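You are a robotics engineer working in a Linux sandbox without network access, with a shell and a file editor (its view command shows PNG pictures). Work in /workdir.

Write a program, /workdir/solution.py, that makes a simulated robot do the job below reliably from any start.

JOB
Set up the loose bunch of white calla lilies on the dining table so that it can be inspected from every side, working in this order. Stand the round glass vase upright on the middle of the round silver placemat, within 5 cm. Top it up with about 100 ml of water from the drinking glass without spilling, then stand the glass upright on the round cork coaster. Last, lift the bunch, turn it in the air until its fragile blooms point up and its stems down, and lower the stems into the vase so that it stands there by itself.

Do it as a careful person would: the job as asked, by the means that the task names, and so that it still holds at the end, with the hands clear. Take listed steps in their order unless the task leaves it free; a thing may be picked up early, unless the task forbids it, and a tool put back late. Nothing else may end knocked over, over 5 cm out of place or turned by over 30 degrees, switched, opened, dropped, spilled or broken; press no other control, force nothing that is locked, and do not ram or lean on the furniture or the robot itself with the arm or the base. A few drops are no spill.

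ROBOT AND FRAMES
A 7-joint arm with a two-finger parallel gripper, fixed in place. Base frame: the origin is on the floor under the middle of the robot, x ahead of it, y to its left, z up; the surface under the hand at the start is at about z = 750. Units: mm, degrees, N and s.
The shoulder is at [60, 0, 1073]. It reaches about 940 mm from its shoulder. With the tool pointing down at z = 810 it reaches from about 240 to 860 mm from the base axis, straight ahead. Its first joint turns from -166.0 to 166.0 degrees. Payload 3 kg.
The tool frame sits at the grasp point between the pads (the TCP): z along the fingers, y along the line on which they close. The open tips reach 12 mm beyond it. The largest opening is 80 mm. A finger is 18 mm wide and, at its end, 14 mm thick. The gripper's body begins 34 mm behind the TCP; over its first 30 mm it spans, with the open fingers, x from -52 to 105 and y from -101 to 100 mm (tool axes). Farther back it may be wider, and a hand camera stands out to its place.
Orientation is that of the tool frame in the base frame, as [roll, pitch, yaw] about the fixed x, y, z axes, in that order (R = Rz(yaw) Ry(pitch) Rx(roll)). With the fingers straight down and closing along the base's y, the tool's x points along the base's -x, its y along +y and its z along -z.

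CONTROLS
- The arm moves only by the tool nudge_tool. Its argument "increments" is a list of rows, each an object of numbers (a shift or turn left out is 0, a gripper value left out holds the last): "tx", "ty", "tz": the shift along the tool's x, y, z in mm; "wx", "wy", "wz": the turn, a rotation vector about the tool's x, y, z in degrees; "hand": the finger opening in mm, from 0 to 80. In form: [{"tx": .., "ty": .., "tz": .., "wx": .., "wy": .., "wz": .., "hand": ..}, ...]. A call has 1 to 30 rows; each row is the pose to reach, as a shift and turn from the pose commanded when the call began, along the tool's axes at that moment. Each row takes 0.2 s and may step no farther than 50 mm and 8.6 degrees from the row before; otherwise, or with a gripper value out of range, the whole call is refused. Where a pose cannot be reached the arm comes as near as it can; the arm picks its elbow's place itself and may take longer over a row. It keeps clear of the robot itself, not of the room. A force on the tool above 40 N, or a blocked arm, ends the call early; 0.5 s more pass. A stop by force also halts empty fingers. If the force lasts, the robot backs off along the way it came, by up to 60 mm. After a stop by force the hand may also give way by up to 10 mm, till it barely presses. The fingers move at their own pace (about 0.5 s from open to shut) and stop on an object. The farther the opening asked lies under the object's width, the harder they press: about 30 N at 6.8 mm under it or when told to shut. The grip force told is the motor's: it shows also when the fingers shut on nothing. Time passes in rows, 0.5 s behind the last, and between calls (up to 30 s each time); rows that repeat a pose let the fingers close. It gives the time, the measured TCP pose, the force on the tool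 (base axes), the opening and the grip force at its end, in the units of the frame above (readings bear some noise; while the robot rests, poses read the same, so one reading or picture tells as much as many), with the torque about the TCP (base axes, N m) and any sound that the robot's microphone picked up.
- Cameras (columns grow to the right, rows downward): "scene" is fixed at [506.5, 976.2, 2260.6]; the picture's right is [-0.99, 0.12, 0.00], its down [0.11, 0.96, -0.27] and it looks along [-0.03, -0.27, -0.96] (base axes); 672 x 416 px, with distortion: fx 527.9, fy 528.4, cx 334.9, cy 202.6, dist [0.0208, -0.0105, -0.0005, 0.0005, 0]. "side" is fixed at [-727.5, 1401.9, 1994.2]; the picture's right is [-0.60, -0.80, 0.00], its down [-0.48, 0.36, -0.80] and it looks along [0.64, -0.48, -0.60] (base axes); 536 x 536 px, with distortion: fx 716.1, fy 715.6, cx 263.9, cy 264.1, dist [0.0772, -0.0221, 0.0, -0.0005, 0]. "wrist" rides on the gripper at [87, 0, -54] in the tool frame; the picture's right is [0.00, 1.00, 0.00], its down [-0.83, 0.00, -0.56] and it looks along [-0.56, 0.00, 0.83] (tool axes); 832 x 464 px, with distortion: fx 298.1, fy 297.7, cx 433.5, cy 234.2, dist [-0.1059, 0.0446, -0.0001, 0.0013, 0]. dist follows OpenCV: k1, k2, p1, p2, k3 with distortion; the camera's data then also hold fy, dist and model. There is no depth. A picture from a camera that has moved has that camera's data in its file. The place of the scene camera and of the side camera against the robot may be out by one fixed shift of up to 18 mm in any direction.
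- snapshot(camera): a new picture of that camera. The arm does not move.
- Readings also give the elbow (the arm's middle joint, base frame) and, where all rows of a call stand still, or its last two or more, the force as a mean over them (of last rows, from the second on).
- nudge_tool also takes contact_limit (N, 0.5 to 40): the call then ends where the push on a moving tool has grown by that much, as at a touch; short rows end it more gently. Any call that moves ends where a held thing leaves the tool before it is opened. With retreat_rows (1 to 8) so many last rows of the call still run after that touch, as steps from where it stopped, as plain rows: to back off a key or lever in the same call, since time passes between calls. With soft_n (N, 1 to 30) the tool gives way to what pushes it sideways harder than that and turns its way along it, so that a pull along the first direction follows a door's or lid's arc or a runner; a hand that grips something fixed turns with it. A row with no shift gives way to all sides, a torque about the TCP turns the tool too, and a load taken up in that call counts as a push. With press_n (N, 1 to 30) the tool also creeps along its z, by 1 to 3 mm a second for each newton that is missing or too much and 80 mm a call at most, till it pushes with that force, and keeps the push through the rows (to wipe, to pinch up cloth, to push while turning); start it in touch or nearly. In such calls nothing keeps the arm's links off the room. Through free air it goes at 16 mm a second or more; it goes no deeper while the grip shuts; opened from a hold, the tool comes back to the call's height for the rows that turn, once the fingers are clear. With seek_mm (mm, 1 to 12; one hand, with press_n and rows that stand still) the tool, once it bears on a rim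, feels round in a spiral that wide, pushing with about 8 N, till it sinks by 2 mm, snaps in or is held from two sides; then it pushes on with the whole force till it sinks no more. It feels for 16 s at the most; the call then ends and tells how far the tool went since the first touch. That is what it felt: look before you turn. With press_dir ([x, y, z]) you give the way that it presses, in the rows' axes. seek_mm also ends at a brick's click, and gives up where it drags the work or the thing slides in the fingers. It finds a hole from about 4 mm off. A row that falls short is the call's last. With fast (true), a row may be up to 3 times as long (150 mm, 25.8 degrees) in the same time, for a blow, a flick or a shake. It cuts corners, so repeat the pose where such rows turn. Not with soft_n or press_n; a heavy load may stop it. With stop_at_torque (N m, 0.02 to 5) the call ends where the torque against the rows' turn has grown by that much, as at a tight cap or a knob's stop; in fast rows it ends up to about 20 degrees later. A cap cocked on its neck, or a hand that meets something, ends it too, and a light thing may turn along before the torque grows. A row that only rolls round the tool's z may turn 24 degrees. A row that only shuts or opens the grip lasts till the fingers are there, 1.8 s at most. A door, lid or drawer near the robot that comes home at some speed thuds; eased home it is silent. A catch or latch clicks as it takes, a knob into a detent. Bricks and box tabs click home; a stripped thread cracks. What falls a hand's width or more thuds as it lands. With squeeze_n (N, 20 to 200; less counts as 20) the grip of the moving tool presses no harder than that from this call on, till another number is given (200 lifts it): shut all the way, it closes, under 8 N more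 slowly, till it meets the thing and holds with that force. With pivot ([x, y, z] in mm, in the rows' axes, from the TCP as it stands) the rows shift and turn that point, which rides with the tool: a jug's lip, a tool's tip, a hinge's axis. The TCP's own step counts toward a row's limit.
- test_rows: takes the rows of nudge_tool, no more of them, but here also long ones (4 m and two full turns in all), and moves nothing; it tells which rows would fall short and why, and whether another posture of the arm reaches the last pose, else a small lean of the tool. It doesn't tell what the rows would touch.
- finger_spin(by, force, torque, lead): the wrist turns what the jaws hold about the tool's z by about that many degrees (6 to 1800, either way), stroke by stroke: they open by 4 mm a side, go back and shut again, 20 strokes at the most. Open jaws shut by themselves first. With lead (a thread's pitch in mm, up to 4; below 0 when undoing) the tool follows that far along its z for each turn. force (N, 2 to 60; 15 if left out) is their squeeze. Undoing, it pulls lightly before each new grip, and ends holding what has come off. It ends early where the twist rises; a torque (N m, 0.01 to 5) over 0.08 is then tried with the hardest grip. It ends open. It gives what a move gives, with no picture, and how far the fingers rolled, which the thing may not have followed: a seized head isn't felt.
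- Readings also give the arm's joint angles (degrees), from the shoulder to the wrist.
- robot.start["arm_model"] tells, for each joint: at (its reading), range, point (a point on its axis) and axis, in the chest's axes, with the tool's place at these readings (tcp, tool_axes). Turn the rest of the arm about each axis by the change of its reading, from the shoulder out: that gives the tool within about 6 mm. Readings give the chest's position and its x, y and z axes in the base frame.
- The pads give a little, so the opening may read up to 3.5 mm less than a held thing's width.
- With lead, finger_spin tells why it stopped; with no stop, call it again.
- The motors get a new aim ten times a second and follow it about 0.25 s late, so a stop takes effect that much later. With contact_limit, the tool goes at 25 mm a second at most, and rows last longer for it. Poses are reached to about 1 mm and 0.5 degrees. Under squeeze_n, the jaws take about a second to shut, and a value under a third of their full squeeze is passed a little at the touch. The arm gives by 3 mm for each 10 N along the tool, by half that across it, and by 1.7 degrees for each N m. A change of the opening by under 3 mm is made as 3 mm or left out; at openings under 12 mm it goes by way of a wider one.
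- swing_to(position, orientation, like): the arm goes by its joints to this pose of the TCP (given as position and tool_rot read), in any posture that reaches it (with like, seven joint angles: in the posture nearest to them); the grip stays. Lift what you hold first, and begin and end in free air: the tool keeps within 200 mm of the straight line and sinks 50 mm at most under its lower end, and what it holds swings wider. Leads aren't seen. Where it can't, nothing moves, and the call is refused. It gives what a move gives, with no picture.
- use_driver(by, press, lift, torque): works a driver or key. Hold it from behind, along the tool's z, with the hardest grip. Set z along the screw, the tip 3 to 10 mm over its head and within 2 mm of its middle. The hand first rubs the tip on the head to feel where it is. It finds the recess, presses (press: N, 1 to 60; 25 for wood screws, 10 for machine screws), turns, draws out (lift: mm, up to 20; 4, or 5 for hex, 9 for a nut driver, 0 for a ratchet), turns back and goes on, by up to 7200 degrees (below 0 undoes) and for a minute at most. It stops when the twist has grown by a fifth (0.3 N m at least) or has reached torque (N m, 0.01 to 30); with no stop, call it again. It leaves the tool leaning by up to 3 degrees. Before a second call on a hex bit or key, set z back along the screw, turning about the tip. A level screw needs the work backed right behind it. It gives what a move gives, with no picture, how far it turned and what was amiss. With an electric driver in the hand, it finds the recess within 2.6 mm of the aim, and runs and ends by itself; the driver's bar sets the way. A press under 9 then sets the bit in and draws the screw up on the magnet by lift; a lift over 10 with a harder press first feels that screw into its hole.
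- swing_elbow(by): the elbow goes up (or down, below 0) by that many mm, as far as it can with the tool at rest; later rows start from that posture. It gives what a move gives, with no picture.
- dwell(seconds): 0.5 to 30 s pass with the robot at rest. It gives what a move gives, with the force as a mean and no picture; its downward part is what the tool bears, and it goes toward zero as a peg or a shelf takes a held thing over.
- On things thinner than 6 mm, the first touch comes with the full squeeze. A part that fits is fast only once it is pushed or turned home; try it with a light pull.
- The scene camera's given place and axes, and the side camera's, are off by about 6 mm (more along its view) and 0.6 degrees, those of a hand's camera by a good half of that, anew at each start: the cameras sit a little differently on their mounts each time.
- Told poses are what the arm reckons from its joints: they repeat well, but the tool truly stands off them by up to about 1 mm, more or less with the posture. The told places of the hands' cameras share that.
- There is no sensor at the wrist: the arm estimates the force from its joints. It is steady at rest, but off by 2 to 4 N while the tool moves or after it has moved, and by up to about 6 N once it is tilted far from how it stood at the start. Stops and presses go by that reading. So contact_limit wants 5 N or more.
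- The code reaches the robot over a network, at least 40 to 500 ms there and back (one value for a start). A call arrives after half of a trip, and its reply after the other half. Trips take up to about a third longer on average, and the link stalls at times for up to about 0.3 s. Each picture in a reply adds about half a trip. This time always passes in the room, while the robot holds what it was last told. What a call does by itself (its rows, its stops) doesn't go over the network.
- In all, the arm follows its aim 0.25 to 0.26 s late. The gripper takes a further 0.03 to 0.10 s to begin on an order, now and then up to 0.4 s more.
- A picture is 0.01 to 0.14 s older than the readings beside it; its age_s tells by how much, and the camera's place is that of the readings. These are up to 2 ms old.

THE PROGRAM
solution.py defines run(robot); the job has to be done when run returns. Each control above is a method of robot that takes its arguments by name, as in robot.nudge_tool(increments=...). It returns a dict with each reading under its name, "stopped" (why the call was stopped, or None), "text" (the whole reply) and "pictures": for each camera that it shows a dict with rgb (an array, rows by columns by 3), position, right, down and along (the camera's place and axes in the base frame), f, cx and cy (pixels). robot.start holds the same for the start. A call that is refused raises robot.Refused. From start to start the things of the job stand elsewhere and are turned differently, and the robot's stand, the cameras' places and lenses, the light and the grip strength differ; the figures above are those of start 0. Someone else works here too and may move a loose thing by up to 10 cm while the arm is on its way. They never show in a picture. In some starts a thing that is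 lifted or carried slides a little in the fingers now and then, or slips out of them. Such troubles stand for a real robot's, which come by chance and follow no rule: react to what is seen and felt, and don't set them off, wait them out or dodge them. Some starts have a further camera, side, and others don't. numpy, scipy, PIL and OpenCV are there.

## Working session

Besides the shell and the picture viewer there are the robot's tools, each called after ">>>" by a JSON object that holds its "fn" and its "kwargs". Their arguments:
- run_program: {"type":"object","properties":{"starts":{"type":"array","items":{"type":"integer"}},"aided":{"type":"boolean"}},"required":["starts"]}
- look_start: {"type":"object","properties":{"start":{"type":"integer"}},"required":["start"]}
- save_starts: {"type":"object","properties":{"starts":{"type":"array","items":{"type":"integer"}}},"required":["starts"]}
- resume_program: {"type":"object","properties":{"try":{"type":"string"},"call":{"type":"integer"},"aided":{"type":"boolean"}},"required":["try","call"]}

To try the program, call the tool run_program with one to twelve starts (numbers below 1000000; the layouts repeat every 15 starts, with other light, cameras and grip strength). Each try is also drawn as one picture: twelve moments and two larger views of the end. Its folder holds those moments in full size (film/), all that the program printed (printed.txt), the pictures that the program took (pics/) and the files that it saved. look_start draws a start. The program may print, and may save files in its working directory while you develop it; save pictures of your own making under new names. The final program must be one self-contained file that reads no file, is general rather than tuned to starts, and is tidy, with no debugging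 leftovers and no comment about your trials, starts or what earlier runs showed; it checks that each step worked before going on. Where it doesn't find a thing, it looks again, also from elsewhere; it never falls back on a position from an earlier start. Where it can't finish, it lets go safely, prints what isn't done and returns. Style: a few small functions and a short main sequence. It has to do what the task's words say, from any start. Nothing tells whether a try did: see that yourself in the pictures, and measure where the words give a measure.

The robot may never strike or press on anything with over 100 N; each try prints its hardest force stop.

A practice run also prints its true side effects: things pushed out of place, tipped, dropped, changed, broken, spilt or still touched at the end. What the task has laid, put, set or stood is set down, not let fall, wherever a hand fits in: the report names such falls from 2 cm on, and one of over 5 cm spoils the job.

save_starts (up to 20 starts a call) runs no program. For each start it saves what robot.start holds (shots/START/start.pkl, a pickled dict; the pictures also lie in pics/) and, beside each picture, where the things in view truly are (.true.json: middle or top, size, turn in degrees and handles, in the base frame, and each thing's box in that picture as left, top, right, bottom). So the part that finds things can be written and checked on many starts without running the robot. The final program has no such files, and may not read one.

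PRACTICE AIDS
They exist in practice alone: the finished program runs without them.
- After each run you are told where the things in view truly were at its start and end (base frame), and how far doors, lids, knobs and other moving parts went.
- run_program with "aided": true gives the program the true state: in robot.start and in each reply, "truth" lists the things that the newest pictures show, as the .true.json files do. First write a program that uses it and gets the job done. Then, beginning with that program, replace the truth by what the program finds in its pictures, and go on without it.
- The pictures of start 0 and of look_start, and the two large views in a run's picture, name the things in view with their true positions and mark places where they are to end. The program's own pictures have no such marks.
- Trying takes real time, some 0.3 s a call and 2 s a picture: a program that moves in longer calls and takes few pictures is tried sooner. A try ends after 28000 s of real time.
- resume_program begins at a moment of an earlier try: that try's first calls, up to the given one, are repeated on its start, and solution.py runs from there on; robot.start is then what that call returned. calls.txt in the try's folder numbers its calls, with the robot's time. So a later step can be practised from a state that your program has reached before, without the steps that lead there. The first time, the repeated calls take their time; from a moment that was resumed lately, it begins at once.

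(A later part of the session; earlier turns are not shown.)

```bash
cd /workdir; cat src/f_*.py src/g_*.py
```

```text
# ---------------------------------------------------------------- free space

def together(*clearances):
    """A little under the least of several clearances, so that each of them counts."""
    return sum(np.maximum(c, 0.) ** -2 for c in clearances) ** -0.5


class Room:
    """Where the things are, and how much room a movement has among them."""

    def __init__(self, ahead, things=(), clutter=()):
        self.ahead, self.things, self.clutter = unit(ahead * [1, 1, 0]), dict(things), list(clutter)
        self.views = {}

    def __getitem__(self, name):
        return self.things[name]

    def but(self, **things):
        """The room with things at other poses, or with None gone."""
        return Room(self.ahead, {**self.things, **things}, self.clutter)

    def standing(self, name, pose):
        """The pose at the height of what the thing stands on there."""
        under = {'mat': (MAT_RADIUS, MAT_TOP), 'coaster': (COASTER_RADIUS, COASTER_TOP)} if name in OUTLINES else {}
        tops = [top for other, (radius, top) in under.items() if other in self.things and apart(pose, self[other]) < radius]
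        return raised(pose, TABLE + max(tops, default=0) + FOOT_RADIUS * norm(pose[2, :2]) - pose[2, 3])

    def at_vase(self, pose):
        return apart(pose, self['vase']) < 55

    def free(self, points, radii=0., spare=()):
        """The room round balls at these points, as far as it is known."""
        distances = [to_post(points, MAST, 30, 2000), 360 + (points - SHOULDER) @ self.ahead]
        distances += [to_thing(name, pose, points) for name, pose in self.things.items()
                      if name in OUTLINES and name not in spare and pose is not None]
        if not self.clutter:
            distances.append(points[..., 2] - TABLE - 310)
        return np.min(distances, 0) - radii

    def to_clutter(self, points, radii=0.):
        """The least room between balls at these points and the clutter, whose shape is a guess."""
        return (np.min([points[..., 2], *(distance(points) for distance in self.clutter)], 0) - radii).min(-1)

    def for_arm(self, q):
        """In each posture, the arm's room to things, to the table, to itself and to its joints' ends."""
        balls = arm_balls(q)
        return np.array([self.free(balls, RADII).min(-1), (balls[..., 2] - TABLE - RADII).min(-1),
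                         (to_post(balls[..., 9:, :], SHOULDER, 105, 80) - RADII[9:]).min(-1),
                         4 * np.minimum(q - LOWEST, HIGHEST - q).min(-1)])

    def for_hand(self, poses, shape, spare=()):
        points = placed(poses, shape)
        return np.minimum(self.free(points, spare=spare), to_post(points, SHOULDER, 105, 80)).min(-1)

    def in_the_air(self, q):
        poses, shape = tool_pose(q), np.vstack([HAND, *fingers(80)])
        guessed = np.minimum(self.to_clutter(arm_balls(q), RADII), self.to_clutter(placed(poses, shape)))
        over_table = placed(poses, shape)[..., 2].min(-1) - TABLE
        return np.min([*self.for_arm(q), self.for_hand(poses, shape), over_table, np.maximum(guessed, 20)], 0)

    def rate(self, starts, way, spare=(), load=None):
        """For each starting posture, the clearance along a way of the tool (zero if barred), and the posture at its end.

        The hand may come near the things in spare; load is the name of what it holds and its grip on that.
        Clutter bars no way, but one that comes close to it counts for less.
        """
        path, shape = path_along(way), np.vstack([HAND, *fingers(50)])
        if load:
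            name, grip = load
            shape, spare = np.vstack([shape, placed(inv(grip), OUTLINES[name])]), (*spare, name)
        clearances = [self.for_hand(path, shape, spare).min()]
        if clearances[0] < 2.5 or placed(path, HAND)[..., 2].min() < TABLE + 2 or not len(starts):
            return np.zeros(len(starts)), starts
        q, miss = track(starts, path)
        clearances += list((self.but(**{name: None}) if load else self).for_arm(q).min(-1))
        if load:
            balls = placed(grip @ inv(path), arm_balls(q))
            clearances.append((to_thing(name, np.eye(4), balls) - RADII).min((1, 2)))
        guessed = np.minimum(self.to_clutter(arm_balls(q), RADII).min(-1), self.to_clutter(placed(path, shape)).min())
        worth = (miss < 3) * (0.12 + 0.88 / (1 + np.exp(-guessed / 15)))
        return worth * together(*(c * (c >= 2.5) for c in clearances)), q[:, -1]


def route(room, start, goal):
    """Postures by which the arm gets to the goal through free air, the higher the less room there is; or None."""
    def high(q, share):
        return q + share * np.array([0, -10 - q[1], 0, 90 - q[3], 0, 0, 0])

    needed = min(35, room.in_the_air(np.array([start, goal])).min() - 4)
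    shares = (0.3, 0.6, 1)
    for detour in [[], *([high((start + goal) / 2, s)] for s in shares), *([high(start, s), high(goal, s)] for s in shares)]:
        stops = [start, *detour, goal]
        if room.in_the_air(np.vstack([between(a, b, 25) for a, b in zip(stops, stops[1:])])).min() > needed:
            return stops[1:]


def travel(arm, room, options):
    """Takes the arm to the best of the options (clearance, posture, plan) that it can get to; gives the plan."""
    def merit(option):
        return np.log(min(option[0], 40)) - np.abs(option[1] - arm.joints).max() / 900

    for _, q, plan in sorted((option for option in options if option[0] > 0), key=merit, reverse=True)[:30]:
        stops = route(room, arm.joints, q)
        if stops:
            arm.swing(*stops)
            return plan
    raise Trouble('there is no clear way')


def ways_in(room, name, way_out, most=6):
    """The best postures for a grip on a thing: their clearances, the postures at the grip and those above."""
    starts = postures(way_out[0], 3)
    clearances, above = room.rate(starts, way_out, spare=[name])
    chosen = []
    for k in np.argsort(-clearances):
        if clearances[k] > 0 and len(chosen) < most and all(np.abs(starts[k] - starts[j]).max() > 20 for j in chosen):
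            chosen.append(k)
    return clearances[chosen], starts[chosen], above[chosen]


def best_carry(room, starts, start, goal, load):
    """A low way for the load between two poses, wide or a little higher if the straight one has little room.

    Gives for each starting posture the clearance and the posture at the end, then the load's poses.
    """
    halfway = frame((spot(start) + spot(goal)) / 2, turn(turn_of(goal[:3, :3] @ start[:3, :3].T) / 2) @ start[:3, :3])
    aside = np.cross(UP, unit(spot(goal) - spot(start)))
    ways = [[start, goal]] + [[start, frame(aside * by) @ halfway, goal] for by in (-70, 70, -140, 140, -210, 210)]
    best = None
    for way in map(np.array, ways + [[start, raised(start, 28), raised(goal, 28), goal]]):
        clearances, ends = room.rate(starts, way @ load[1], load=load)
        if best is None or clearances.max() > 1.25 * best[0].max():
            best = clearances, ends, way
        if best[0].max() > 10:
            break
    return best


def best_of(options, ample):
    """Of options (clearance for each posture, plan), tried until one is ample: the best clearances and the best plan."""
    clearances, best = -1, None
    for option, plan in options:
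        best = plan if option.max() > np.max(clearances) else best
        clearances = np.maximum(clearances, option)
        if clearances.max() > ample:
            break
    return clearances, best


def outward(pose):
    """The pose turned away from the shoulder."""
    return facing(pose, bearing(spot(pose) - SHOULDER))


# ---------------------------------------------------------------- looking

WORTH_SEEING = {'mat': ring(120, 0, 3), 'coaster': ring(0, 0, 2), 'vase': ring(0, 100, 2), 'glass': ring(0, 80, 2),
                'bunch': np.vstack([ring(0, 30, 2), ring(130, 240, 4)])}


def look_down_on(arm, room, targets, earlier=()):
    """Takes a wrist picture of these points from above, from another place than the earlier views."""
    rng = np.random.default_rng(len(earlier) + int(arm.state['time']))
    around = np.r_[bearing(targets.mean(0) - SHOULDER), 0, 0, 100, 0, 90, -40]
    q = np.vstack([arm.joints + rng.normal(size=(30000, 7)) * [25, 25, 10, 25, 25, 30, 50],
                   around + rng.normal(size=(60000, 7)) * [20, 35, 10, 35, 20, 35, 90]])
    q = q[((q > LOWEST + 10) & (q < HIGHEST - 10)).all(1)]
    eyes = tool_pose(q) @ EYE
    seen = (targets - spot(eyes)[:, None]) @ eyes[:, :3, :3]
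    x, y = np.moveaxis(seen[..., :2] / np.maximum(seen[..., 2:], 1), -1, 0)
    unseen = np.maximum(np.abs(x) - 0.9, 0) + np.maximum(np.abs(y + 0.22) - 0.3, 0)
    rays = spot(eyes)[:, None] - targets
    cost = (norm(rays, axis=-1) + 0.5 * norm(rays[..., :2], axis=-1) + 1000 * unseen).mean(1)
    cost += 0.7 * np.abs(q - arm.joints).max(1) + 4 * np.maximum(TABLE + 370 - spot(eyes)[:, 2], 0)
    for view in earlier:
        cost += 3 * np.maximum(170 - apart(eyes, view.pose), 0)
    best = np.argsort(cost)[:500]
    best = best[room.in_the_air(q[best]) > 40]
    if 'bunch' in room.things:
        sights = targets + between(0 * rays[best], rays[best], 12)
        cost[best] += 400 * (to_thing('bunch', room['bunch'], sights).min(0) < 40).mean(1)
    for k in best[np.argsort(cost[best])]:
        stops = route(room, arm.joints, q[k])
        if stops:
            arm.swing(*stops)
            return arm.look()
    raise Trouble('there is no place to look from')


def views_of(arm, room, targets, count):
    views = []
    for _ in range(count):
        views.append(look_down_on(arm, room, targets, views))
    return views


def not_there(room, name):
    """Round things that could be taken for this one."""
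    return [room[other] for other in ('vase', 'mat') if other in room.things and name == 'glass']


def search(arm, room, name, by_scene=True):
    """The likeliest place of a thing: where the scene camera shows it, or else wide views round the other things."""
    others = [spot(room[other]) for other in ('coaster', 'vase', 'glass') if other in room.things and other != name]
    among = frame([*np.mean(others or [spot(arm.pose)], 0)[:2], TABLE])
    if by_scene and name != 'glass':
        pose, likeness = locate(name, [arm.look('scene')], among, 750 if others else 1000)
        if likeness > 0.28:
            return pose
    reach = 450 if name == 'glass' else 750
    return locate(name, views_of(arm, room, placed(among, ring(0.7 * reach, 50, 6)), 3), among, reach, not_there(room, name))[0]


def likeliest(room, name, views, near):
    """The likeliest pose of a thing near this one, and its likeness. A bunch that does not clearly stand may be lying."""
    standing = locate(name, views, room.standing(name, facing(near, 0)), 140, not_there(room, name))
    if name != 'bunch' or standing[1] > 0.6:
        return standing
    lying = max((locate(name, views, room.standing(name, frame(spot(near), axes)), 240) for axes in LYING), key=lambda fit: fit[1])
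    return lying if lying[1] > 0.6 else standing


def survey(arm, room, *names):
    """Looks from above, from ever new places, until two views agree on where each of the things is."""
    views, expected = [], {name: room[name] if name in room.things else search(arm, room, name) for name in names}
    for attempt in range(9):
        if attempt in (3, 6):
            views, expected = [], {name: search(arm, room, name, by_scene=attempt == 3) for name in expected}
        views.append(look_down_on(arm, room, np.vstack([placed(pose, WORTH_SEEING[name]) for name, pose in expected.items()]), views))
        for name in list(expected) if len(views) > 1 else ():
            pose, likeness = likeliest(room, name, views, expected[name])
            if likeness > LOOKS[name][2]:
                room.things[name], _ = refine(name, views, room.standing(name, pose))
                room.views[name] = list(views)
                del expected[name]
        if not expected:
            return
    raise Trouble(f'the {next(iter(expected))} is not to be seen anywhere')


def look_again(arm, room, name):
    """Makes sure that a thing is still there, if it is in view, and refines its place."""
    view = arm.look()
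    if np.mean(sample(view.flattened(view.colour(1))[..., 0].copy(), view.flat(placed(room[name], OUTLINES[name]))) > 0) > 0.25:
        pose, likeness = refine(name, [view], room[name], 20)
        if likeness < 0.75 * LOOKS[name][2] or apart(pose, room[name]) > 20 or twist_between(pose, room[name]) > 10:
            raise Trouble(f'the {name} is no longer where it was')
        room.views[name] = room.views[name][-2:] + [view]
        room.things[name], _ = refine(name, room.views[name], pose)


def first_survey(arm, room):
    """Finds all things of the job, and the clutter round them."""
    scenes = [(arm.look('scene'), arm.joints)]
    survey(arm, room, 'mat', 'coaster', 'vase')
    room.ahead = unit((spot(room['vase']) - SHOULDER) * [1, 1, 0])
    survey(arm, room, 'bunch')
    survey(arm, room, 'glass')
    scenes.append((arm.look('scene'), arm.joints))
    room.clutter = [Clutter(view, q, room.things) for view, q in scenes]
```

```bash
cd /workdir; cat src/h_*.py src/j_*.py
```

```text
# ---------------------------------------------------------------- holding a thing

# For each thing: the opening to come and go with, the one asked for the grip, the range that shows a hold, how far it
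# may slide, the degrees by which the fingers have room to rise when it has swung round in them, and how that is seen.
HOLDS = {'vase': (45, 80, (66, 76), 1, 0, None), 'glass': (80, 0, (61, 73), 18, 9, grip_on_glass),
         'bunch': (26, 0, (7, 22), 6.5, 4, grip_on_bunch)}


class Hold:
    """The hand at a thing. Its way is a list of tool poses in the thing's frame, from the grip outward."""

    def __init__(self, arm, room, name, way):
        self.arm, self.room, self.name, self.way = arm, room, name, way
        self.open, self.shut, self.gaps, self.slack, self.play, self.find_grip = HOLDS[name]
        self.grip, self.trail, self.way_out, self.view = way[0], [], [arm.pose], None

    @property
    def pose(self):
        return self.arm.pose @ inv(self.grip)

    @property
    def swing(self):
        return twist_between(self.grip, self.way[0])

    @property
    def away(self):
        return bool(self.trail) and apart(self.trail[-1], self.trail[0]) > 1

    def take(self):
        arm, room, name, way = self.arm, self.room, self.name, self.way
        arm.grip(self.open)
        for k in range(len(way) - 1, 0, -1):
            arm.move(room[name] @ way[k], step=20 if k > 2 else 8)
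            self.way_out = room[name] @ way[k:]
            look_again(arm, room, name)
        arm.move(room[name] @ way[1])
        arm.move(room[name] @ way[0], step=4, contact_limit=12)
        arm.grip(self.shut)
        self.trail, self.way_out = [room[name]], None
        self.check()

    def check(self):
        """Feels that the thing is still held, and looks whether it sits in the fingers as it did at first."""
        if not self.gaps[0] < self.arm.gap < self.gaps[1]:
            self.trail = []
            raise Trouble(f'the {self.name} is not in the fingers')
        if self.find_grip:
            self.view = self.arm.look()
            self.grip = self.find_grip(self.view, self.arm.pose, self.grip)

    def tool_for(self, pose):
        """The tool's pose that has the thing there, as upright as the hand has room for.

        A leaning bunch, which has the hand higher, is centred at the rim when over the vase, and else at the fingers.
        """
        play, centre = self.play if self.grip[2, 2] > self.way[0][2, 2] else 25, 0 * UP
        if self.name == 'bunch':
            play += 0.12 * self.swing
            centre = UP * max(self.room['vase'][2, 3] + VASE_TOP - pose[2, 3], 0) if self.room.at_vase(pose) else spot(self.grip)
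        lean = max(self.swing - play, 0) * unit(turn_of(self.way[0][:3, :3] @ self.grip[:3, :3].T))
        leaning = frame(centre, turn(lean)) @ frame(-centre)
        lift = max(0.6 * norm(lean) - leaning[2, 3], -placed(leaning, OUTLINES[self.name])[:, 2].min())
        return pose @ raised(leaning, lift) @ self.grip

    def bring(self, pose):
        goal = self.tool_for(pose)
        going_down = {'contact_limit': 15} if goal[2, 3] < self.arm.pose[2, 3] - 12 else {}
        self.arm.move(goal, step=8, **going_down)
        self.check()

    def carry(self, *goals, leg_length=50):
        """Takes the thing through these poses in short legs, as long as it sits well in the fingers."""
        for goal in goals:
            for pose in leg(self.trail[-1], goal, leg_length):
                self.trail.append(pose)
                self.bring(pose)
                if norm(spot(self.grip) - spot(self.way[0])) > self.slack or lean_of(inv(pose) @ self.tool_for(pose) @ inv(self.grip)) > 14:
                    raise Trouble(f'the {self.name} has slipped in the fingers')

    def go_back(self):
        """Takes the thing back the way it came, to above where it stood."""
        while self.away:
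            self.trail.pop()
            self.bring(self.trail[-1])

    def put_down(self, goal):
        """Lowers the thing until it stands."""
        for pose in leg(raised(goal, self.pose[2, 3] - goal[2, 3]), goal, 36)[:-1]:
            self.trail.append(pose)
            self.bring(pose)
        self.trail.append(goal)
        above = self.tool_for(goal)
        down = raised(above, goal[2, 3] - (above @ inv(self.grip))[2, 3] - 2)
        self.arm.follow(path_along([self.arm.pose, above, down], 2)[1:], contact_limit=12)
        if self.arm.pose[2, 3] > above[2, 3] + 4:
            self.arm.follow(leg(self.arm.pose, down, 1.5), contact_limit=12)
        if self.arm.pose[2, 3] > above[2, 3] + 18:
            raise Trouble(f'something is in the way of the {self.name}')
        self.room.things[self.name], self.trail = goal, []
        if self.name == 'bunch' and lean_of(goal) < 1 and not self.room.at_vase(goal):
            self.stand_up(goal @ self.way[0])
        self.way_out = goal @ self.way[1:]

    def stand_up(self, home):
        """Rights a leaning thing in strokes that end with the tool at home: presses its foot on the table and draws its top over it."""
        while lean_of(self.pose) > 4:
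            tool, pose = self.arm.pose, self.pose
            axis = unit(np.cross(pose[:3, 2], UP))
            lever = spot(tool) - spot(pose) - FOOT_RADIUS * np.cross(pose[:3, 2], axis)
            stroke = turn(min(lean_of(pose), 12) * axis) @ lever - lever
            start = frame((spot(home) - stroke - spot(tool)) * [1, 1, 0]) @ tool
            self.arm.move(raised(tool, 16), raised(start, 12), step=8, slack=25)
            self.arm.follow(leg(self.arm.pose, start, 2), contact_limit=12)
            self.arm.follow(leg(self.arm.pose, frame(spot(start) + stroke, home[:3, :3]), 2),
                            press_n=22 if lean_of(pose) > 39 else 14, press_dir=(-tool[2, :3]).tolist())
            self.check()
            if lean_of(self.pose) > lean_of(pose) - 1:
                raise Trouble(f'the {self.name} does not come upright')

    def place_to_rest(self):
        """Where the thing was taken from; for a bunch that has swung out, closer to the shoulder if there is room."""
        place, here = self.trail[0], self.arm.pose
        shift = (SHOULDER - spot(place)) * [1, 1, 0] * max(0, 1 - 800 / apart(place, frame(SHOULDER)))
        for closer in frame([shift, shift / 2]) if self.name == 'bunch' and self.swing > 10 else ():
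            if self.has_room([here, closer @ here, *(closer @ place @ self.way[:-1])]):
                return closer @ place
        return place

    def has_room(self, way):
        return self.room.rate(self.arm.joints[None], way, spare=[self.name])[0].any()

    def standing_here(self):
        return self.room.standing(self.name, facing(self.pose, bearing(self.pose[:3, 0])))

    def let_go(self):
        """Opens the fingers, withdraws, and rises if there is room. What they hold is first put back, or else down where it is."""
        with suppress(Trouble):
            self.go_back()
        with suppress(Trouble):
            if self.trail:
                self.put_down(self.standing_here() if self.away else self.place_to_rest())
        self.arm.grip(self.open if self.swing < 30 else max(self.open, 56))
        if self.way_out is None:
            self.way_out = self.arm.pose @ inv(self.way[0]) @ self.way[1:]
        self.arm.move(*self.way_out[:-1], step=10, slack=60)
        if self.has_room([self.arm.pose, self.way_out[-1]]):
            self.arm.move(self.way_out[-1], step=10, slack=60)


@contextmanager
def holding(arm, room, name, options):
    """Takes a thing by the best of the options (clearance, posture, (pose, way)), and lets go of it whatever happens."""
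    room.things[name], way = travel(arm, room, options)
    hold = Hold(arm, room, name, way)
    try:
        hold.take()
        yield hold
    finally:
        hold.let_go()


# ---------------------------------------------------------------- the job

def take_stock(arm, room):
    """Finds out where everything stands now. The blooms hide the vase once the bunch is in it."""
    if not room.clutter:
        first_survey(arm, room)
    elif room.at_vase(room['bunch']) and stands_in_vase(arm, room):
        survey(arm, room, 'mat', 'coaster', 'glass')
    else:
        survey(arm, room, 'mat', 'coaster', 'vase', 'glass')
        survey(arm, room, 'bunch')


def stands_in_vase(arm, room):
    """Whether the bunch is seen standing where it was seated, upright or leaning on the rim."""
    views = views_of(arm, room, placed(room['bunch'], WORTH_SEEING['bunch']), 2)
    rough, _ = best_fit(lambda changes: sum(like_bunch(view, moved(room['bunch'], changes), 0) for view in views),
                        [0] * 5, [0, 0, 20, 28, 28], [10, 10, 20, 7, 7], 0)
    room.things['bunch'], likeness = refine('bunch', views, moved(room['bunch'], rough[None])[0], step=[20, 20, 16, 16, 16])
    return likeness > 0.35 and room.at_vase(room['bunch'])


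def still_to_do(room, water):
    """The parts of the job that are not done, in order, each with the step that does it."""
    known = len(room.things) == len(LOOKS)
    seated = known and room.at_vase(room['bunch'])
    parts = [('stand the vase on the mat', stand_vase_on_mat, known and apart(room['vase'], room['mat']) < (50 if seated else 45)),
             ('top up the vase', pour_and_put_glass_away, water.enough),
             ('stand the glass on the coaster', pour_and_put_glass_away, known and apart(room['glass'], room['coaster']) < 14),
             ('stand the bunch in the vase', set_bunch_in_vase, seated)]
    return {part: step for part, step, done in parts if not done}


def run(robot):
    warnings.simplefilter('ignore')
    arm, water = Arm(robot), Water()
    room = Room(spot(arm.pose) - SHOULDER)
    arm.look()
    for _ in range(12):
        try:
            take_stock(arm, room)
            steps = list(still_to_do(room, water).values())
            if not steps:
                print(f'Done; {water.poured:.0f} ml went into the vase.')
                return
            steps[0](arm, room, water)
        except Trouble as trouble:
            print(f'Trying again: {trouble}.')
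    print('Not done:', ', '.join(still_to_do(room, water)) or 'the last check')
```

```bash
cd /workdir; cat src/i_*.py
```

```text
# ---------------------------------------------------------------- the vase

VASE_CARRY = 18


def vase_goal(room):
    """Near the middle of the mat: a little away from the clutter, and from the bunch or else from the limit of the reach."""
    places = frame(spot(room['mat']) + ring(33, MAT_TOP))
    merit = -apart(places, frame(SHOULDER)) if apart(room['mat'], frame(SHOULDER)) > 790 else apart(places, room['bunch'])
    return outward(places[np.argmax(1.7 * merit + room.to_clutter(spot(places)[:, None] + 150 * UP))])


def carry_to_mat(room, starts, vase, grip):
    return best_carry(room, starts, raised(vase, VASE_CARRY), raised(vase_goal(room), VASE_CARRY - MAT_TOP), ('vase', grip))


def plan_vase(room):
    """Ways to take the vase from inside, with the fingers as steep as the reach allows, and to carry it to the mat."""
    vase, options = outward(room['vase']), []
    for dip, rolls in ((90, range(0, 360, 30)), (84, (0, 180)), (77, (0, 180)), (68, (0, 180))):
        for roll in rolls:
            way = frame([[0, 0, 0], [0, 0, 35], [-15, 0, 90], [-50, 0, 170]]) @ frame(UP * (VASE_TOP - 4), tool_axes(0, dip, roll))
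            coming, at_grip, above = ways_in(room, 'vase', vase @ way, most=12)
            if len(coming):
                going, there, _ = carry_to_mat(room, at_grip, vase, way[0])
                leaving, _ = room.rate(there, vase_goal(room) @ way, spare=['vase'])
                options += [(c, q, (vase, way)) for c, q in zip(together(coming, going, leaving), above)]
        if any(option[0] > 8 for option in options):
            break
    return options


def stand_vase_on_mat(arm, room, water):
    with holding(arm, room, 'vase', plan_vase(room)) as hold:
        hold.carry(*carry_to_mat(room, arm.joints[None], room['vase'], hold.grip)[2])
        hold.put_down(vase_goal(room))


# ---------------------------------------------------------------- the glass

GLASS_WAY = frame([[-5, 0, 56], [-60, 0, 67], [-80, 0, 131], [-80, 0, 276]], tool_axes(0, 12))
GLASS_LOAD, GLASS_CARRY = ('glass', GLASS_WAY[0]), 28
LIP = np.array([GLASS_RADIUS, 0, GLASS_TOP])


class Water:
    """The ml that were in the glass at first, and those that have gone into the vase."""
    at_first, poured = None, 0.

    @property
    def enough(self):
        return self.poured > 0.87 * POUR_ML


def pouring(vase, tilt, swerve=0):
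    """The glass's pose at a tilt toward the vase's x axis.

    From 24 degrees on its lip is over the mouth, and it goes round the vase by swerve degrees.
    """
    lip = [-18 - 3.5 * max(24 - tilt, 0), 0, VASE_TOP + 13 + 36 / np.tan(np.radians(max(tilt, 24)))]
    return facing(vase, bearing(vase[:3, 0]) + swerve * np.clip((tilt - 24) / 55, 0, 1)) @ frame(lip, spin(1, tilt)) @ frame(-LIP)


def pours(room, starts, glass):
    """Ways to bring the glass low to the side of the vase and to pour away from the hand."""
    for az in bearing(glass[:3, 0]) + np.array(sorted(range(-120, 121, 15), key=abs)):
        vase = facing(room['vase'], az)
        beside = raised(pouring(vase, 0), vase[2, 3] + GLASS_CARRY - pouring(vase, 0)[2, 3])
        going, there, carry = best_carry(room, starts, raised(glass, GLASS_CARRY), beside, GLASS_LOAD)
        for swerve in (0, -40, 40) if going.any() else (0,):
            tilts = [beside] + [pouring(vase, tilt, swerve) for tilt in (0, 24, 45, 65, 85)]
            tilting, _ = room.rate(there, tilts @ GLASS_WAY[0], spare=['vase'], load=GLASS_LOAD)
            yield together(going, tilting), ([*carry, pouring(vase, 0)], az, swerve)
            if tilting.max() > 12:
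                break


def set_downs(room, starts, glass):
    """Ways to bring the glass to the coaster and to withdraw from it there."""
    for az in bearing(glass[:3, 0]) + np.array(sorted(range(-135, 136, 15), key=abs)):
        goal = raised(facing(room['coaster'], az), COASTER_TOP)
        going, there, carry = best_carry(room, starts, raised(glass, GLASS_CARRY), raised(goal, GLASS_CARRY - 4), GLASS_LOAD)
        leaving, _ = room.but(glass=goal).rate(there, goal @ GLASS_WAY, spare=['glass'])
        yield together(going, leaving), (carry, goal)


def plan_glass(room, water):
    """Ways to take the glass from the side from which the rest can be done."""
    grips = [(glass, *ways_in(room, 'glass', glass @ GLASS_WAY)) for glass in facing(room['glass'], np.arange(0, 360, 15))]
    options = []
    for glass, coming, at_grip, above in sorted(grips, key=lambda grip: -max(grip[1], default=0))[:8]:
        if len(coming):
            errands = [set_downs] if water.enough else [pours, set_downs]
            clearances = together(coming, *(best_of(errand(room, at_grip, glass), 12)[0] for errand in errands))
            options += [(c, q, (glass, GLASS_WAY)) for c, q in zip(clearances, above)]
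    return options


def measure_water(hold):
    """The ml in the glass, looked at from several heights above where it stood."""
    levels = []
    for height in (GLASS_CARRY, GLASS_CARRY - 8, GLASS_CARRY + 10, GLASS_CARRY):
        hold.bring(raised(hold.trail[0], height))
        level = water_level(hold.view, hold.pose)
        agreeing = [other for other in levels if level is not None and abs(other - level) < 3]
        if agreeing:
            return water_up_to(np.mean(agreeing + [level]))
        levels += [] if level is None else [level]


def pour(hold, vase, swerve, now_ml, keep_ml):
    """Tilts the glass over the vase, in stages with a look between them, until keep_ml are left; then rights it."""
    def tilt_through(tilts, pause=0):
        path = path_along([hold.arm.pose] + [pouring(vase, tilt, swerve) @ hold.grip for tilt in tilts], 7)
        stopped = hold.arm.follow([*path[1:], *[path[-1]] * pause])
        hold.check()
        if stopped:
            raise Trouble(stopped)

    first, last = tilt_that_keeps(now_ml) - 8, tilt_that_keeps(keep_ml)
    try:
        tilt_through(np.linspace(0, 24, 16))
        tilt_through(np.linspace(24, first, 20))
        tilt_through(np.linspace(first, last - 5, 22))
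        tilt_through(np.linspace(last - 5, last, 7), pause=12)
        tilt_through([last], pause=8)
    finally:
        if hold.trail:
            tilt_through(np.linspace(lean_of(hold.pose), 0, 8))


def top_up_vase(hold, water):
    arm, room = hold.arm, hold.room
    hold.carry(raised(room['glass'], GLASS_CARRY))
    for _ in range(3):
        now_ml = measure_water(hold)
        if now_ml is not None:
            water.at_first = water.at_first or now_ml
            water.poured = water.at_first - now_ml
        if water.enough:
            return
        clearance, (carry, az, swerve) = best_of(pours(room, arm.joints[None], room['glass']), 12)
        if now_ml is None or clearance == 0:
            raise Trouble('the water is not to be seen' if now_ml is None else 'there is no room to pour')
        hold.carry(*carry[1:])
        look_again(arm, room, 'vase')
        pour(hold, facing(room['vase'], az), swerve, now_ml, water.at_first - POUR_ML)
        water.poured = POUR_ML
        hold.go_back()


def pour_and_put_glass_away(arm, room, water):
    arm.grip(80)
    with holding(arm, room, 'glass', plan_glass(room, water)) as hold:
        if not water.enough:
            top_up_vase(hold, water)
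        clearance, (carry, goal) = best_of(set_downs(room, arm.joints[None], room['glass']), 12)
        if clearance == 0:
            raise Trouble('there is no room to put the glass down')
        hold.carry(*carry)
        hold.put_down(goal)


# ---------------------------------------------------------------- the bunch

OVER_THE_RIM = VASE_TOP + 28
# The bunch can be held, above the height of the vase's rim, by the bare part of either of two outer stems.
# For each grip, in the bunch's axes: the room between hand and blooms; the hand's side, dip and roll; the TCP;
# and the way out from under the blooms, as shifts and turns.
UNDER_THE_BLOOMS = [[28, 12, -5, -2, -4, -7], [74, 16, -8, -2, -10, -13], [135, 5, -2, 1, -17, -17], [210, 4, 48, 0, -17, -25]]
STEM_GRIPS = [
    (12, [18, -14, 21], [47, 39.5, 122], UNDER_THE_BLOOMS),
    (6, [15, -14, 23], [47, 39.5, 122], UNDER_THE_BLOOMS),
    (3, [12, -14, 25], [47, 39.5, 122], UNDER_THE_BLOOMS),
    (12, [75, -14, 20], [-14.5, 52, 122], [[0, 25, 1, 3, 1, 6], [-9, 52, 6, 3, 2, 22], [-38, 87, 7, 9, 2, 38], [-55, 156, 30, 13, 3, 45]]),
    (12, [88, -3, -165], [-15.5, 52, 123], [[-3, 38, 4, 4, -2, 4], [-18, 68, 4, 14, -6, 12], [-30, 92, 4, 20, -14, 21], [-33, 156, 20, 30, -16, 28]]),
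    (5, [26, -3, -163], [47, 40.5, 123], [[25, 10, -3, 3, -12, -5], [57, 23, -3, 5, -19, -3], [100, 28, -2, 9, -26, 2], [165, 47, 25, 8, -24, 3]]),
    (4, [44, -6, -179], [46, 42, 122], [[25, 27, 2, 6, -5, 4], [50, 49, 3, 13, -13, 2], [85, 50, 5, 14, -19, 3], [152, 52, 39, 16, -20, 3]]),
    (4, [127, -6, 171], [-17.5, 49, 123], [[-25, 38, 10, 4, -1, -2], [-40, 70, 11, 7, -2, -2], [-40, 94, 14, 13, -7, -2], [-57, 154, 46, 14, -11, -4]])]


def stem_way(bunch, angles, tcp, steps):
    axes = tool_axes(angles[0] + 180, *angles[1:])
    way = [frame(np.add(tcp, step[:3]), turn(step[3:]) @ axes) for step in [[0] * 6] + steps]
    return np.array(way + [frame(200 * bunch[2, :3]) @ way[-1]])


def seatings(room, starts, way):
    """Ways to bring the bunch into the vase, the better the less it is turned, and to withdraw from it there."""
    bunch = room['bunch']
    for yaw in range(-180, 180, 5):
        goal = raised(facing(room['vase'], bearing(bunch[:3, 0]) + yaw), VASE_FLOOR)
        carry = [bunch, raised(bunch, OVER_THE_RIM), raised(goal, OVER_THE_RIM - VASE_FLOOR), goal]
        going, there = room.rate(starts, carry @ way[0], spare=['vase'], load=('bunch', way[0]))
        if going.any():
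            rising, staying_low = (room.but(bunch=goal).rate(there, goal @ out, spare=['bunch'])[0] for out in (way, way[:-1]))
            going = together(going, np.maximum(rising, 0.7 * staying_low))
        yield going * (1 - abs(yaw) / 400), carry


def plan_bunch(room):
    """Ways to take the bunch by a stem from which it can be seated."""
    options = []
    for at_blooms, *grip in STEM_GRIPS:
        way = stem_way(room['bunch'], *grip)
        coming, at_grip, above = ways_in(room, 'bunch', room['bunch'] @ way)
        if len(coming):
            clearances = 2 * together(at_blooms, coming, best_of(seatings(room, at_grip, way), 20)[0])
            options += [(c, q, (room['bunch'], way)) for c, q in zip(clearances, above)]
        if any(option[0] > 7 for option in options):
            break
    return options


def set_bunch_in_vase(arm, room, water):
    with holding(arm, room, 'bunch', plan_bunch(room)) as hold:
        clearance, (bunch, lifted, over_vase, goal) = best_of(seatings(room, arm.joints[None], hold.way), 20)
        if clearance == 0:
            raise Trouble('there is no room to seat the bunch')
        hold.carry(raised(bunch, 20), lifted, over_vase, leg_length=110)
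        hold.put_down(goal)
```

```bash
cd /workdir; ls runs | tail -14; cat src/z_log.py; cat runs/062_start132/trace.txt | tail -40
```

```text
060_start22
061_start22
062_start132
062_start78
062_start79
062_start80
062_start81
062_start82
062_start83
062_start84
062_start85
062_start86
062_start88
062_start89


import pickle, time, traceback
NAMES = {'mat': 'round placemat', 'coaster': 'cork coaster', 'vase': 'glass vase', 'glass': 'drinking glass', 'bunch': 'calla lily bunch'}
LOG, TRUTH, TAG, TRACE, CALLS = [], {}, [''], [], [0]
np.set_printoptions(suppress=True)
def note_truth(truth):
    for t in truth or ():
        for k, n in NAMES.items():
            if t['name'] == n and 'centre' in t: TRUTH[k] = t
def true_pose(name):
    t = TRUTH[name]; T = frame(np.r_[t['centre'][:2], TABLE], spin(2, t['yaw']))
    return T @ frame([13, -1, 0]) if name == 'bunch' else T
def tr(*a): TRACE.append(' '.join(map(str, a)))
class Spy:
    def __init__(self, robot):
        self.r, self.start, self.Refused, self.last = robot, robot.start, robot.Refused, robot.start
        note_truth(robot.start.get('truth'))
    def __getattr__(self, name):
        def call(**kw):
            CALLS[0] += 1; reply = getattr(self.r, name)(**kw); old = dict(TRUTH); note_truth(reply.get('truth'))
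            if name == 'snapshot':
                LOG.append(dict(camera=kw['camera'], tag=TAG[0], truth=dict(TRUTH), q=self.last['joint angles'], p=self.last['position'], rot=self.last['tool_rot'], gap=self.last['finger_gap'], time=self.last['time']))
            else:
                self.last = reply
                if reply['stopped']:
                    tr('STOP', TAG[0], reply['time'], reply['stopped'][:90], np.round(reply['position']), reply['force'])
                    if 'as much as was asked' not in reply['stopped']: print(TRACE[-1])
                if name == 'swing_to' and np.abs(np.subtract(reply['joint angles'], kw['like'])).max() > 6: tr('swing off', np.subtract(reply['joint angles'], kw['like']).round())
            for k in old:
                d = np.subtract(TRUTH[k]['centre'], old[k]['centre'])
                if k != TAG[0] and norm(d) > 3:
                    tr('MOVED', k, d, 'in', TAG[0], 't', self.last['time'], 'tcp', np.round(self.last['position']), 'from', old[k]['centre'], 'yaw', old[k]['yaw'], TRUTH[k]['yaw'], 'pic', len(LOG)); print(TRACE[-1])
            return reply
        return call
def _err(room, n):
    if n not in TRUTH: return '%s %s' % (n[:2], spot(room[n]).round())
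    d = spot(room[n]) - spot(true_pose(n))
    return '%s %.0f,%.0f' % (n[:2], d[0], d[1]) + (' %.0f°' % turn_of(room[n][:3, :3] @ true_pose(n)[:3, :3].T)[2] if n == 'bunch' else '')
def _wrap(name, after, owner=None):
    f = getattr(owner, name) if owner else globals()[name]
    def g(*a, **k):
        t = time.process_time(); r = f(*a, **k); after(r, time.process_time() - t, *a); return r
    setattr(owner, name, g) if owner else globals().__setitem__(name, g)
_wrap('survey', lambda r, t, arm, room, *names: tr('survey t', arm.state['time'], 'pic', len(LOG), *[_err(room, n) for n in names], 'cpu %.0f' % t))
_wrap('locate', lambda r, t, name, views, *a: tr('   locate', name, len(views), spot(r[0]).round(), '%.2f' % r[1]))
_wrap('refine', lambda r, t, name, views, *a: len(views) == 1 and tr('   refine', name, spot(r[0]).round(), '%.2f' % r[1]))
_wrap('look_again', lambda r, t, arm, room, n: tr('  again pic', len(LOG), _err(room, n)))
_wrap('measure_water', lambda r, t, hold: (tr('water', r), WATER.append(r and round(r))))
_wrap('water_level', lambda r, t, *a: tr('   level', r, 'pic', len(LOG)))
_wrap('stands_in_vase', lambda r, t, arm, room: tr('in vase', r, spot(room['bunch']).round(), 'lean %.0f' % np.degrees(np.arccos(room['bunch'][2, 2]))))
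_wrap('best_of', lambda r, t, *a: len(r[0]) == 1 and tr('  best_of %.1f cpu %.0f' % (r[0][0], t)))
_wrap('travel', lambda r, t, arm, room, options: tr('travel t', arm.state['time'], 'best %.1f' % max(o[0] for o in options), 'az %.0f' % bearing(r[0][:3, 0]), 'grip', spot(r[1][0]).round(), arm.joints.round()))
_wrap('put_down', lambda r, t, h, goal: tr(h.name, 'put_down t', h.arm.state['time'], 'az %.0f' % bearing(goal[:3, 0]), 'off', (spot(h.arm.pose) - spot(goal @ h.grip)).round(1), h.arm.state['force']), Hold)
WATER, SLIP = [], {}
def _fingers(r, t, h):
    pose, g, name = h.pose, h.grip, h.name; T = TRUTH.get(name); sw = turn_of((inv(g) @ h.way[0])[:3, :3])
    SLIP[name] = '%.0fmm %.0f°' % (norm(spot(g) - spot(h.way[0])), norm(sw))
    tr('   held', name, 't %.0f' % h.arm.state['time'], 'call', CALLS[0], 'pic', len(LOG), spot(g).round(1), 'swing', sw.round(1), 'tilt %.1f' % np.degrees(np.arccos(min(pose[2, 2], 1))), 'low %.0f' % (pose[2, 3] - TABLE), 'N', h.arm.state['grip_force'],
       *(['| true', T['tilt'], T['foot_top_z'][0] - 750, 'err', (placed(pose, np.array([[0, 0, 55] if name != 'bunch' else [-13, 1, 153]]))[0] - T['centre']).round()] if T and name != 'vase' else []))
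_wrap('check', _fingers, Hold)
_holding = holding
def holding(arm, room, name, options):
    TAG[0] = name; return _holding(arm, room, name, options)
_run = run
def run(robot):
    try:
        _run(Spy(robot)); print('water', WATER, 'slip', SLIP, 'pics', len(LOG))
    finally:
        pickle.dump(LOG, open('log.pkl', 'wb')); open('trace.txt', 'w').write('\n'.join(TRACE) + '\n')
   held glass t 374 call 217 pic 84 [-6.2 -0.4 58.1] swing [ 0.  -0.4 -0. ] tilt 0.0 low 30 N 27.8
glass put_down t 379.0 az 75 off [ 0.6  0.7 -1.9] [0.7, -0.7, -1.8]
   locate mat 2 [765. 462. 750.] 0.85
   locate coaster 2 [825. -56. 750.] 0.67
   locate vase 2 [750. 438. 752.] 0.74
   locate glass 2 [826. -60. 756.] 0.46
survey t 397.0 pic 86 ma [765. 462. 750.] co [825. -56. 750.] va [750. 438. 752.] gl [826. -60. 756.] cpu 1
   locate bunch 2 [421. 248. 750.] 0.70
survey t 404.9 pic 88 bu [421. 248. 750.] cpu 2
travel t 415.3 best 4.8 az 0 grip [-14.  52. 122.] [111.  42. -44.  90. -44. 114. -40.]
   refine bunch [419. 247. 750.] 0.79
  again pic 89 bu [419. 248. 750.]
   refine bunch [418. 248. 750.] 0.55
  again pic 90 bu [419. 248. 750.]
   refine bunch [418. 250. 750.] 0.48
  again pic 91 bu [418. 249. 750.]
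   refine bunch [418. 250. 750.] 0.47
  again pic 92 bu [418. 249. 750.]
   refine bunch [419. 249. 750.] 0.48
  again pic 93 bu [418. 250. 750.]
   held bunch t 437 call 251 pic 94 [-14.5  52.  122. ] swing [-1. -2. -1.] tilt 2.3 low -2 N 28.0
  best_of 2.4 cpu 1
   held bunch t 441 call 253 pic 95 [-14.5  52.  122. ] swing [ 1.1 -4.   0.9] tilt 1.4 low 19 N 28.4
   held bunch t 447 call 255 pic 96 [-14.5  52.  122. ] swing [ 2.1 -4.   1.9] tilt 0.9 low 79 N 27.7
   held bunch t 452 call 257 pic 97 [-14.5  52.  122. ] swing [ 3.1 -4.   0.9] tilt 1.2 low 137 N 27.7
   held bunch t 458 call 259 pic 98 [-14.5  52.  122. ] swing [ 8.1 -8.   1.8] tilt 2.2 low 136 N 28.6
   held bunch t 464 call 261 pic 99 [-14.5  52.  122. ] swing [10.1 -8.1  1.7] tilt 2.0 low 142 N 28.0
   held bunch t 470 call 263 pic 100 [-14.5  52.  122. ] swing [10.  -9.1  1.8] tilt 3.8 low 142 N 27.8
   held bunch t 476 call 265 pic 101 [-14.5  52.  122. ] swing [ 11.1 -10.    2.8] tilt 3.2 low 144 N 27.7
   held bunch t 480 call 267 pic 102 [-14.5  52.  122. ] swing [ 11.  -10.1   1.8] tilt 3.8 low 116 N 28.3
   held bunch t 484 call 269 pic 103 [-14.5  52.  122. ] swing [ 11.  -10.1   1.8] tilt 3.8 low 82 N 28.1
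   held bunch t 488 call 271 pic 104 [-14.5  52.  122. ] swing [ 11.  -10.1   1.8] tilt 3.6 low 48 N 28.2
STOP bunch 493.6 stopped in row 19: the force on the tool changed by as much as was asked; the commanded po [704. 412. 893.] [0.1, -2.1, 0.6]
bunch put_down t 493.6 az 93 off [ 4.6 -8.3 12.1] [0.1, -2.1, 0.6]
swing off [ 7. -0. -8. -0.  1.  0. -0.]
in vase True [728. 430. 759.] lean 22
   locate mat 2 [764. 461. 750.] 0.68
   locate coaster 2 [825. -58. 750.] 0.61
   locate glass 2 [828. -60. 756.] 0.55
survey t 531.9 pic 108 ma [764. 461. 750.] co [825. -58. 750.] gl [828. -60. 756.] cpu 1
```

```bash
cd /workdir; cat runs/062_start79/trace.txt | head -70; cat dev/pics.py; cat dev/data.py
```

```text
   refine mat [524. 475. 750.] 0.61
   refine mat [ 332. -152.  750.] 0.23
   refine mat [-262.  717.  750.] 0.20
   refine mat [-252.  656.  750.] 0.16
   locate mat 1 [524. 475. 750.] 0.61
   refine coaster [ 37. 456. 750.] 0.60
   refine coaster [-472. -102.  750.] 0.15
   refine coaster [-696. 1014.  750.] 0.17
   refine coaster [-233.   -3.  750.] 0.13
   locate coaster 1 [ 37. 456. 750.] 0.60
   refine vase [212. 492. 750.] 0.45
   refine vase [926. 708. 750.] 0.07
   refine vase [-667.  952.  750.] 0.04
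   refine vase [781. -39. 750.] 0.04
   locate vase 1 [212. 492. 750.] 0.45
   locate mat 2 [516. 482. 750.] 0.93
   locate coaster 2 [ 35. 461. 750.] 0.96
   locate vase 2 [210. 497. 750.] 0.87
survey t 8.9 pic 7 ma [516. 482. 750.] co [ 35. 461. 750.] va [210. 497. 750.] cpu 2
   refine bunch [302. 826. 750.] 0.46
   refine bunch [315. 800. 750.] 0.20
   refine bunch [310. 818. 750.] 0.19
   refine bunch [317. 815. 750.] 0.20
   locate bunch 1 [302. 826. 750.] 0.46
   locate bunch 2 [298. 827. 750.] 0.73
survey t 17.7 pic 10 bu [298. 827. 750.] cpu 2
   locate glass 3 [199. 348. 750.] 0.41
   locate glass 2 [199. 349. 750.] 0.42
survey t 34.6 pic 15 gl [199. 349. 750.] cpu 1
   refine mat [524. 475. 750.] 0.61
   refine mat [524. 475. 750.] 0.61
   refine mat [524. 475. 750.] 0.61
   refine mat [524. 475. 750.] 0.61
   locate mat 1 [524. 475. 750.] 0.61
   refine mat [524. 475. 750.] 0.61
   refine mat [524. 475. 750.] 0.61
   refine mat [524. 475. 750.] 0.61
   refine mat [524. 475. 750.] 0.61
   locate mat 1 [524. 475. 750.] 0.61
travel t 38.3 best 25.4 az 73 grip [  0.   0. 105.] [ 44. -11.  28. 137.   7.  53. -65.]
   refine vase [210. 501. 750.] 1.00
  again pic 17 va [210. 498. 750.]
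   refine vase [209. 501. 750.] 0.99
  again pic 18 va [210. 501. 750.]
   refine vase [212. 499. 750.] 0.31
swing off [-7. -0.  7. -0.  1. -0. -0.]
   locate mat 2 [518. 486. 750.] 0.84
   locate coaster 2 [ 35. 463. 750.] 0.99
   locate vase 2 [211. 500. 750.] 0.88
   locate glass 2 [201. 348. 750.] 0.51
survey t 61.2 pic 21 ma [518. 486. 750.] co [ 35. 463. 750.] va [211. 500. 750.] gl [201. 348. 750.] cpu 1
   locate bunch 2 [299. 830. 750.] 0.64
survey t 69.0 pic 23 bu [299. 830. 750.] cpu 2
travel t 77.5 best 26.5 az 73 grip [  0.   0. 105.] [-39.  23. 115. 136. -25.  57.  49.]
   refine vase [210. 498. 750.] 0.96
  again pic 24 va [211. 500. 750.]
   refine vase [211. 498. 750.] 0.99
  again pic 25 va [211. 500. 750.]
   refine vase [211. 500. 750.] 0.34
  again pic 26 va [211. 498. 750.]
   held vase t 97 call 60 pic 26 [  0.   0. 105.] swing [ 0. -0. -0.] tilt 0.1 low 0 N 0.0
   held vase t 98 call 61 pic 26 [  0.   0. 105.] swing [ 0. -0. -0.] tilt 0.2 low 16 N 0.0
   held vase t 100 call 62 pic 26 [  0.   0. 105.] swing [ 0. -0. -0.] tilt 0.1 low 18 N 0.0
   held vase t 102 call 63 pic 26 [  0.   0. 105.] swing [ 0. -0. -0.] tilt 0.2 low 18 N 0.0
   held vase t 104 call 64 pic 26 [  0.   0. 105.] swing [ 0. -0. -0.] tilt 0.1 low 18 N 0.0
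   held vase t 107 call 65 pic 26 [  0.   0. 105.] swing [ 0. -0. -0.] tilt 0.4 low 18 N 0.1
   held vase t 109 call 66 pic 26 [  0.   0. 105.] swing [ 0. -0. -0.] tilt 0.4 low 18 N 0.1
   held vase t 111 call 67 pic 26 [  0.   0. 105.] swing [ 0. -0. -0.] tilt 0.1 low 18 N 0.0
   held vase t 113 call 68 pic 26 [  0.   0. 105.] swing [ 0. -0. -0.] tilt 0.2 low 18 N 0.0
vase put_down t 115.8 az 44 off [0.2 0.3 1.3] [-0.3, 0.2, 3.3]
import sys,glob,cv2,numpy as np,os
run=sys.argv[1]; ks=[int(k) for k in sys.argv[2].split(',')]; cols=int(sys.argv[3]) if len(sys.argv)>3 else 2; sc=float(sys.argv[4]) if len(sys.argv)>4 else .75
F=sorted(g for g in glob.glob('/workdir/runs/'+run+'/pics/*.png') if not os.path.basename(g).startswith('000'))
ims=[]
for k in ks:
    im=cv2.imread(F[k-1]); im=cv2.resize(im,(int(832*sc),int(464*sc)),interpolation=cv2.INTER_AREA); cv2.putText(im,str(k),(5,20),0,.7,(0,255,255),2); ims.append(im)
while len(ims)%cols: ims.append(0*ims[0])
cv2.imwrite('/workdir/pics/tile.png',np.vstack([np.hstack(ims[i:i+cols]) for i in range(0,len(ims),cols)]))
exec(open('/workdir/dev/s0.py').read())
import sys,time
NAMES = {'mat': 'round placemat', 'coaster': 'cork coaster', 'vase': 'glass vase', 'glass': 'drinking glass', 'bunch': 'calla lily bunch'}
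def dataset(pattern):
    out=[]
    for f in sorted(sum([glob.glob('/workdir/runs/'+p) for p in pattern.split()],[])):
        c='/tmp/cache2_'+os.path.basename(f)+'.pkl'
        if not os.path.exists(c):
            L=pickle.load(open(f+'/log.pkl','rb')); F=sorted(g for g in glob.glob(f+'/pics/*.png') if not os.path.basename(g).startswith('000'))
            if len(L)!=len(F): print('skip',f); continue
            m=np.median([mount_error(load(g)) for g,e in [(g,e) for g,e in zip(F,L) if e['camera']=='wrist' and e['gap']>79][:5]],0); tint={}
            for g,e in zip(F,L):
                if e['camera'] not in tint: tint[e['camera']]=tint_of(load(g))
                e.update(file=g,mount=m,tint=tint[e['camera']],run=os.path.basename(f),tool=frame(e['p'],Rotation.from_euler('xyz',e['rot'],degrees=True).as_matrix()))
            pickle.dump(L,open(c,'wb'))
        out+=pickle.load(open(c,'rb'))
    return out
def view_of(e): return View(load(e['file']),e['tint'],e['mount'],placed(e['tool'],fingers(e['gap']))) if e['camera']=='wrist' else View(load(e['file']),e['tint'])
def shot(i):
    S=pickle.load(open(f'/workdir/shots/{i}/start.pkl','rb')); T={}
    for c in ('scene','side','wrist'):
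        f=f'/workdir/shots/{i}/pics/000_{c}.true.json'
        for t in json.load(open(f))['things'] if os.path.exists(f) else ():
            if 'centre' in t: T[t['name']]=t
    P={k:frame(np.r_[T[n]['centre'][:2],TABLE],spin(2,T[n]['yaw'])) for k,n in NAMES.items()}; P['bunch']=P['bunch']@frame([13,-1,0])
    return S,P
def err(A,B):
    d=spot(A)-spot(B); return '%.0f,%.0f'%(d[0],d[1])
```

```bash
cd /workdir; python3 dev/pics.py 062_start79 17,18,19,26 2 0.75; for r in runs/062_* runs/05[0-5]_*; do [ -f $r/trace.txt ] && echo $r $(grep -A1 -B0 "refine vase" $r/trace.txt | grep "refine vase" | awk '{print $NF}' | tail -n +5 | tr '\n' ' '); done
```

```text
runs/062_start132 1.00 0.98 0.59 0.62
runs/062_start78 0.91 0.89 0.33 0.58
runs/062_start79 1.00 0.99 0.31 0.96 0.99 0.34 0.72
runs/062_start80 0.99 1.00 0.83 0.68
runs/062_start81 1.00 1.00 0.76 0.60
runs/062_start82 0.97 1.00 0.69 0.80
runs/062_start83 0.97 0.98 0.51 0.76
runs/062_start84 1.00 1.00 0.85 0.68
runs/062_start85 0.92 1.00 0.70 0.70
runs/062_start86 0.94 0.97 0.80 0.83
runs/062_start88 0.92 0.92 0.66 0.62
runs/062_start89 0.93 0.95 0.72 0.79
runs/050_start22
runs/051_start22
runs/052_start22
runs/053_start22
runs/054_start56 0.93 0.98 0.36 0.60
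runs/054_start58 0.92 0.93 0.53 0.56
runs/054_start59 0.95 0.97 0.69 0.70
runs/054_start60 0.97 1.00 0.80 0.78
runs/054_start61 0.92 0.97 0.55 0.72
runs/054_start62 0.98 1.00 0.72 0.76
runs/054_start63 0.85 0.85 0.39 0.52
runs/054_start64 0.99 1.00 0.82 0.56
runs/054_start65 1.00 1.00 0.90 0.89
runs/054_start66 0.98 1.00 0.86 0.78
runs/054_start67 0.97 1.00 0.78 0.63
runs/054_start72 0.99 0.97 0.40 0.80
runs/055_start102 0.78 0.95 0.75 0.63
runs/055_start117 0.99 0.93 0.39 0.84
runs/055_start68 0.97 1.00 0.73 0.63
runs/055_start69 0.96 1.00 0.82 0.79
runs/055_start70 0.99 1.00 0.72 0.67
runs/055_start71 0.99 0.98 0.82 0.60
runs/055_start73 0.92 0.91 0.60 0.72
runs/055_start74 0.87 0.99 0.75 0.55
runs/055_start75 0.95 1.00 0.55 0.86
runs/055_start76 0.97 0.98 0.69 0.60
runs/055_start77 0.95 0.98 0.78 0.73
runs/055_start87 1.00 1.00 0.66 0.65
```

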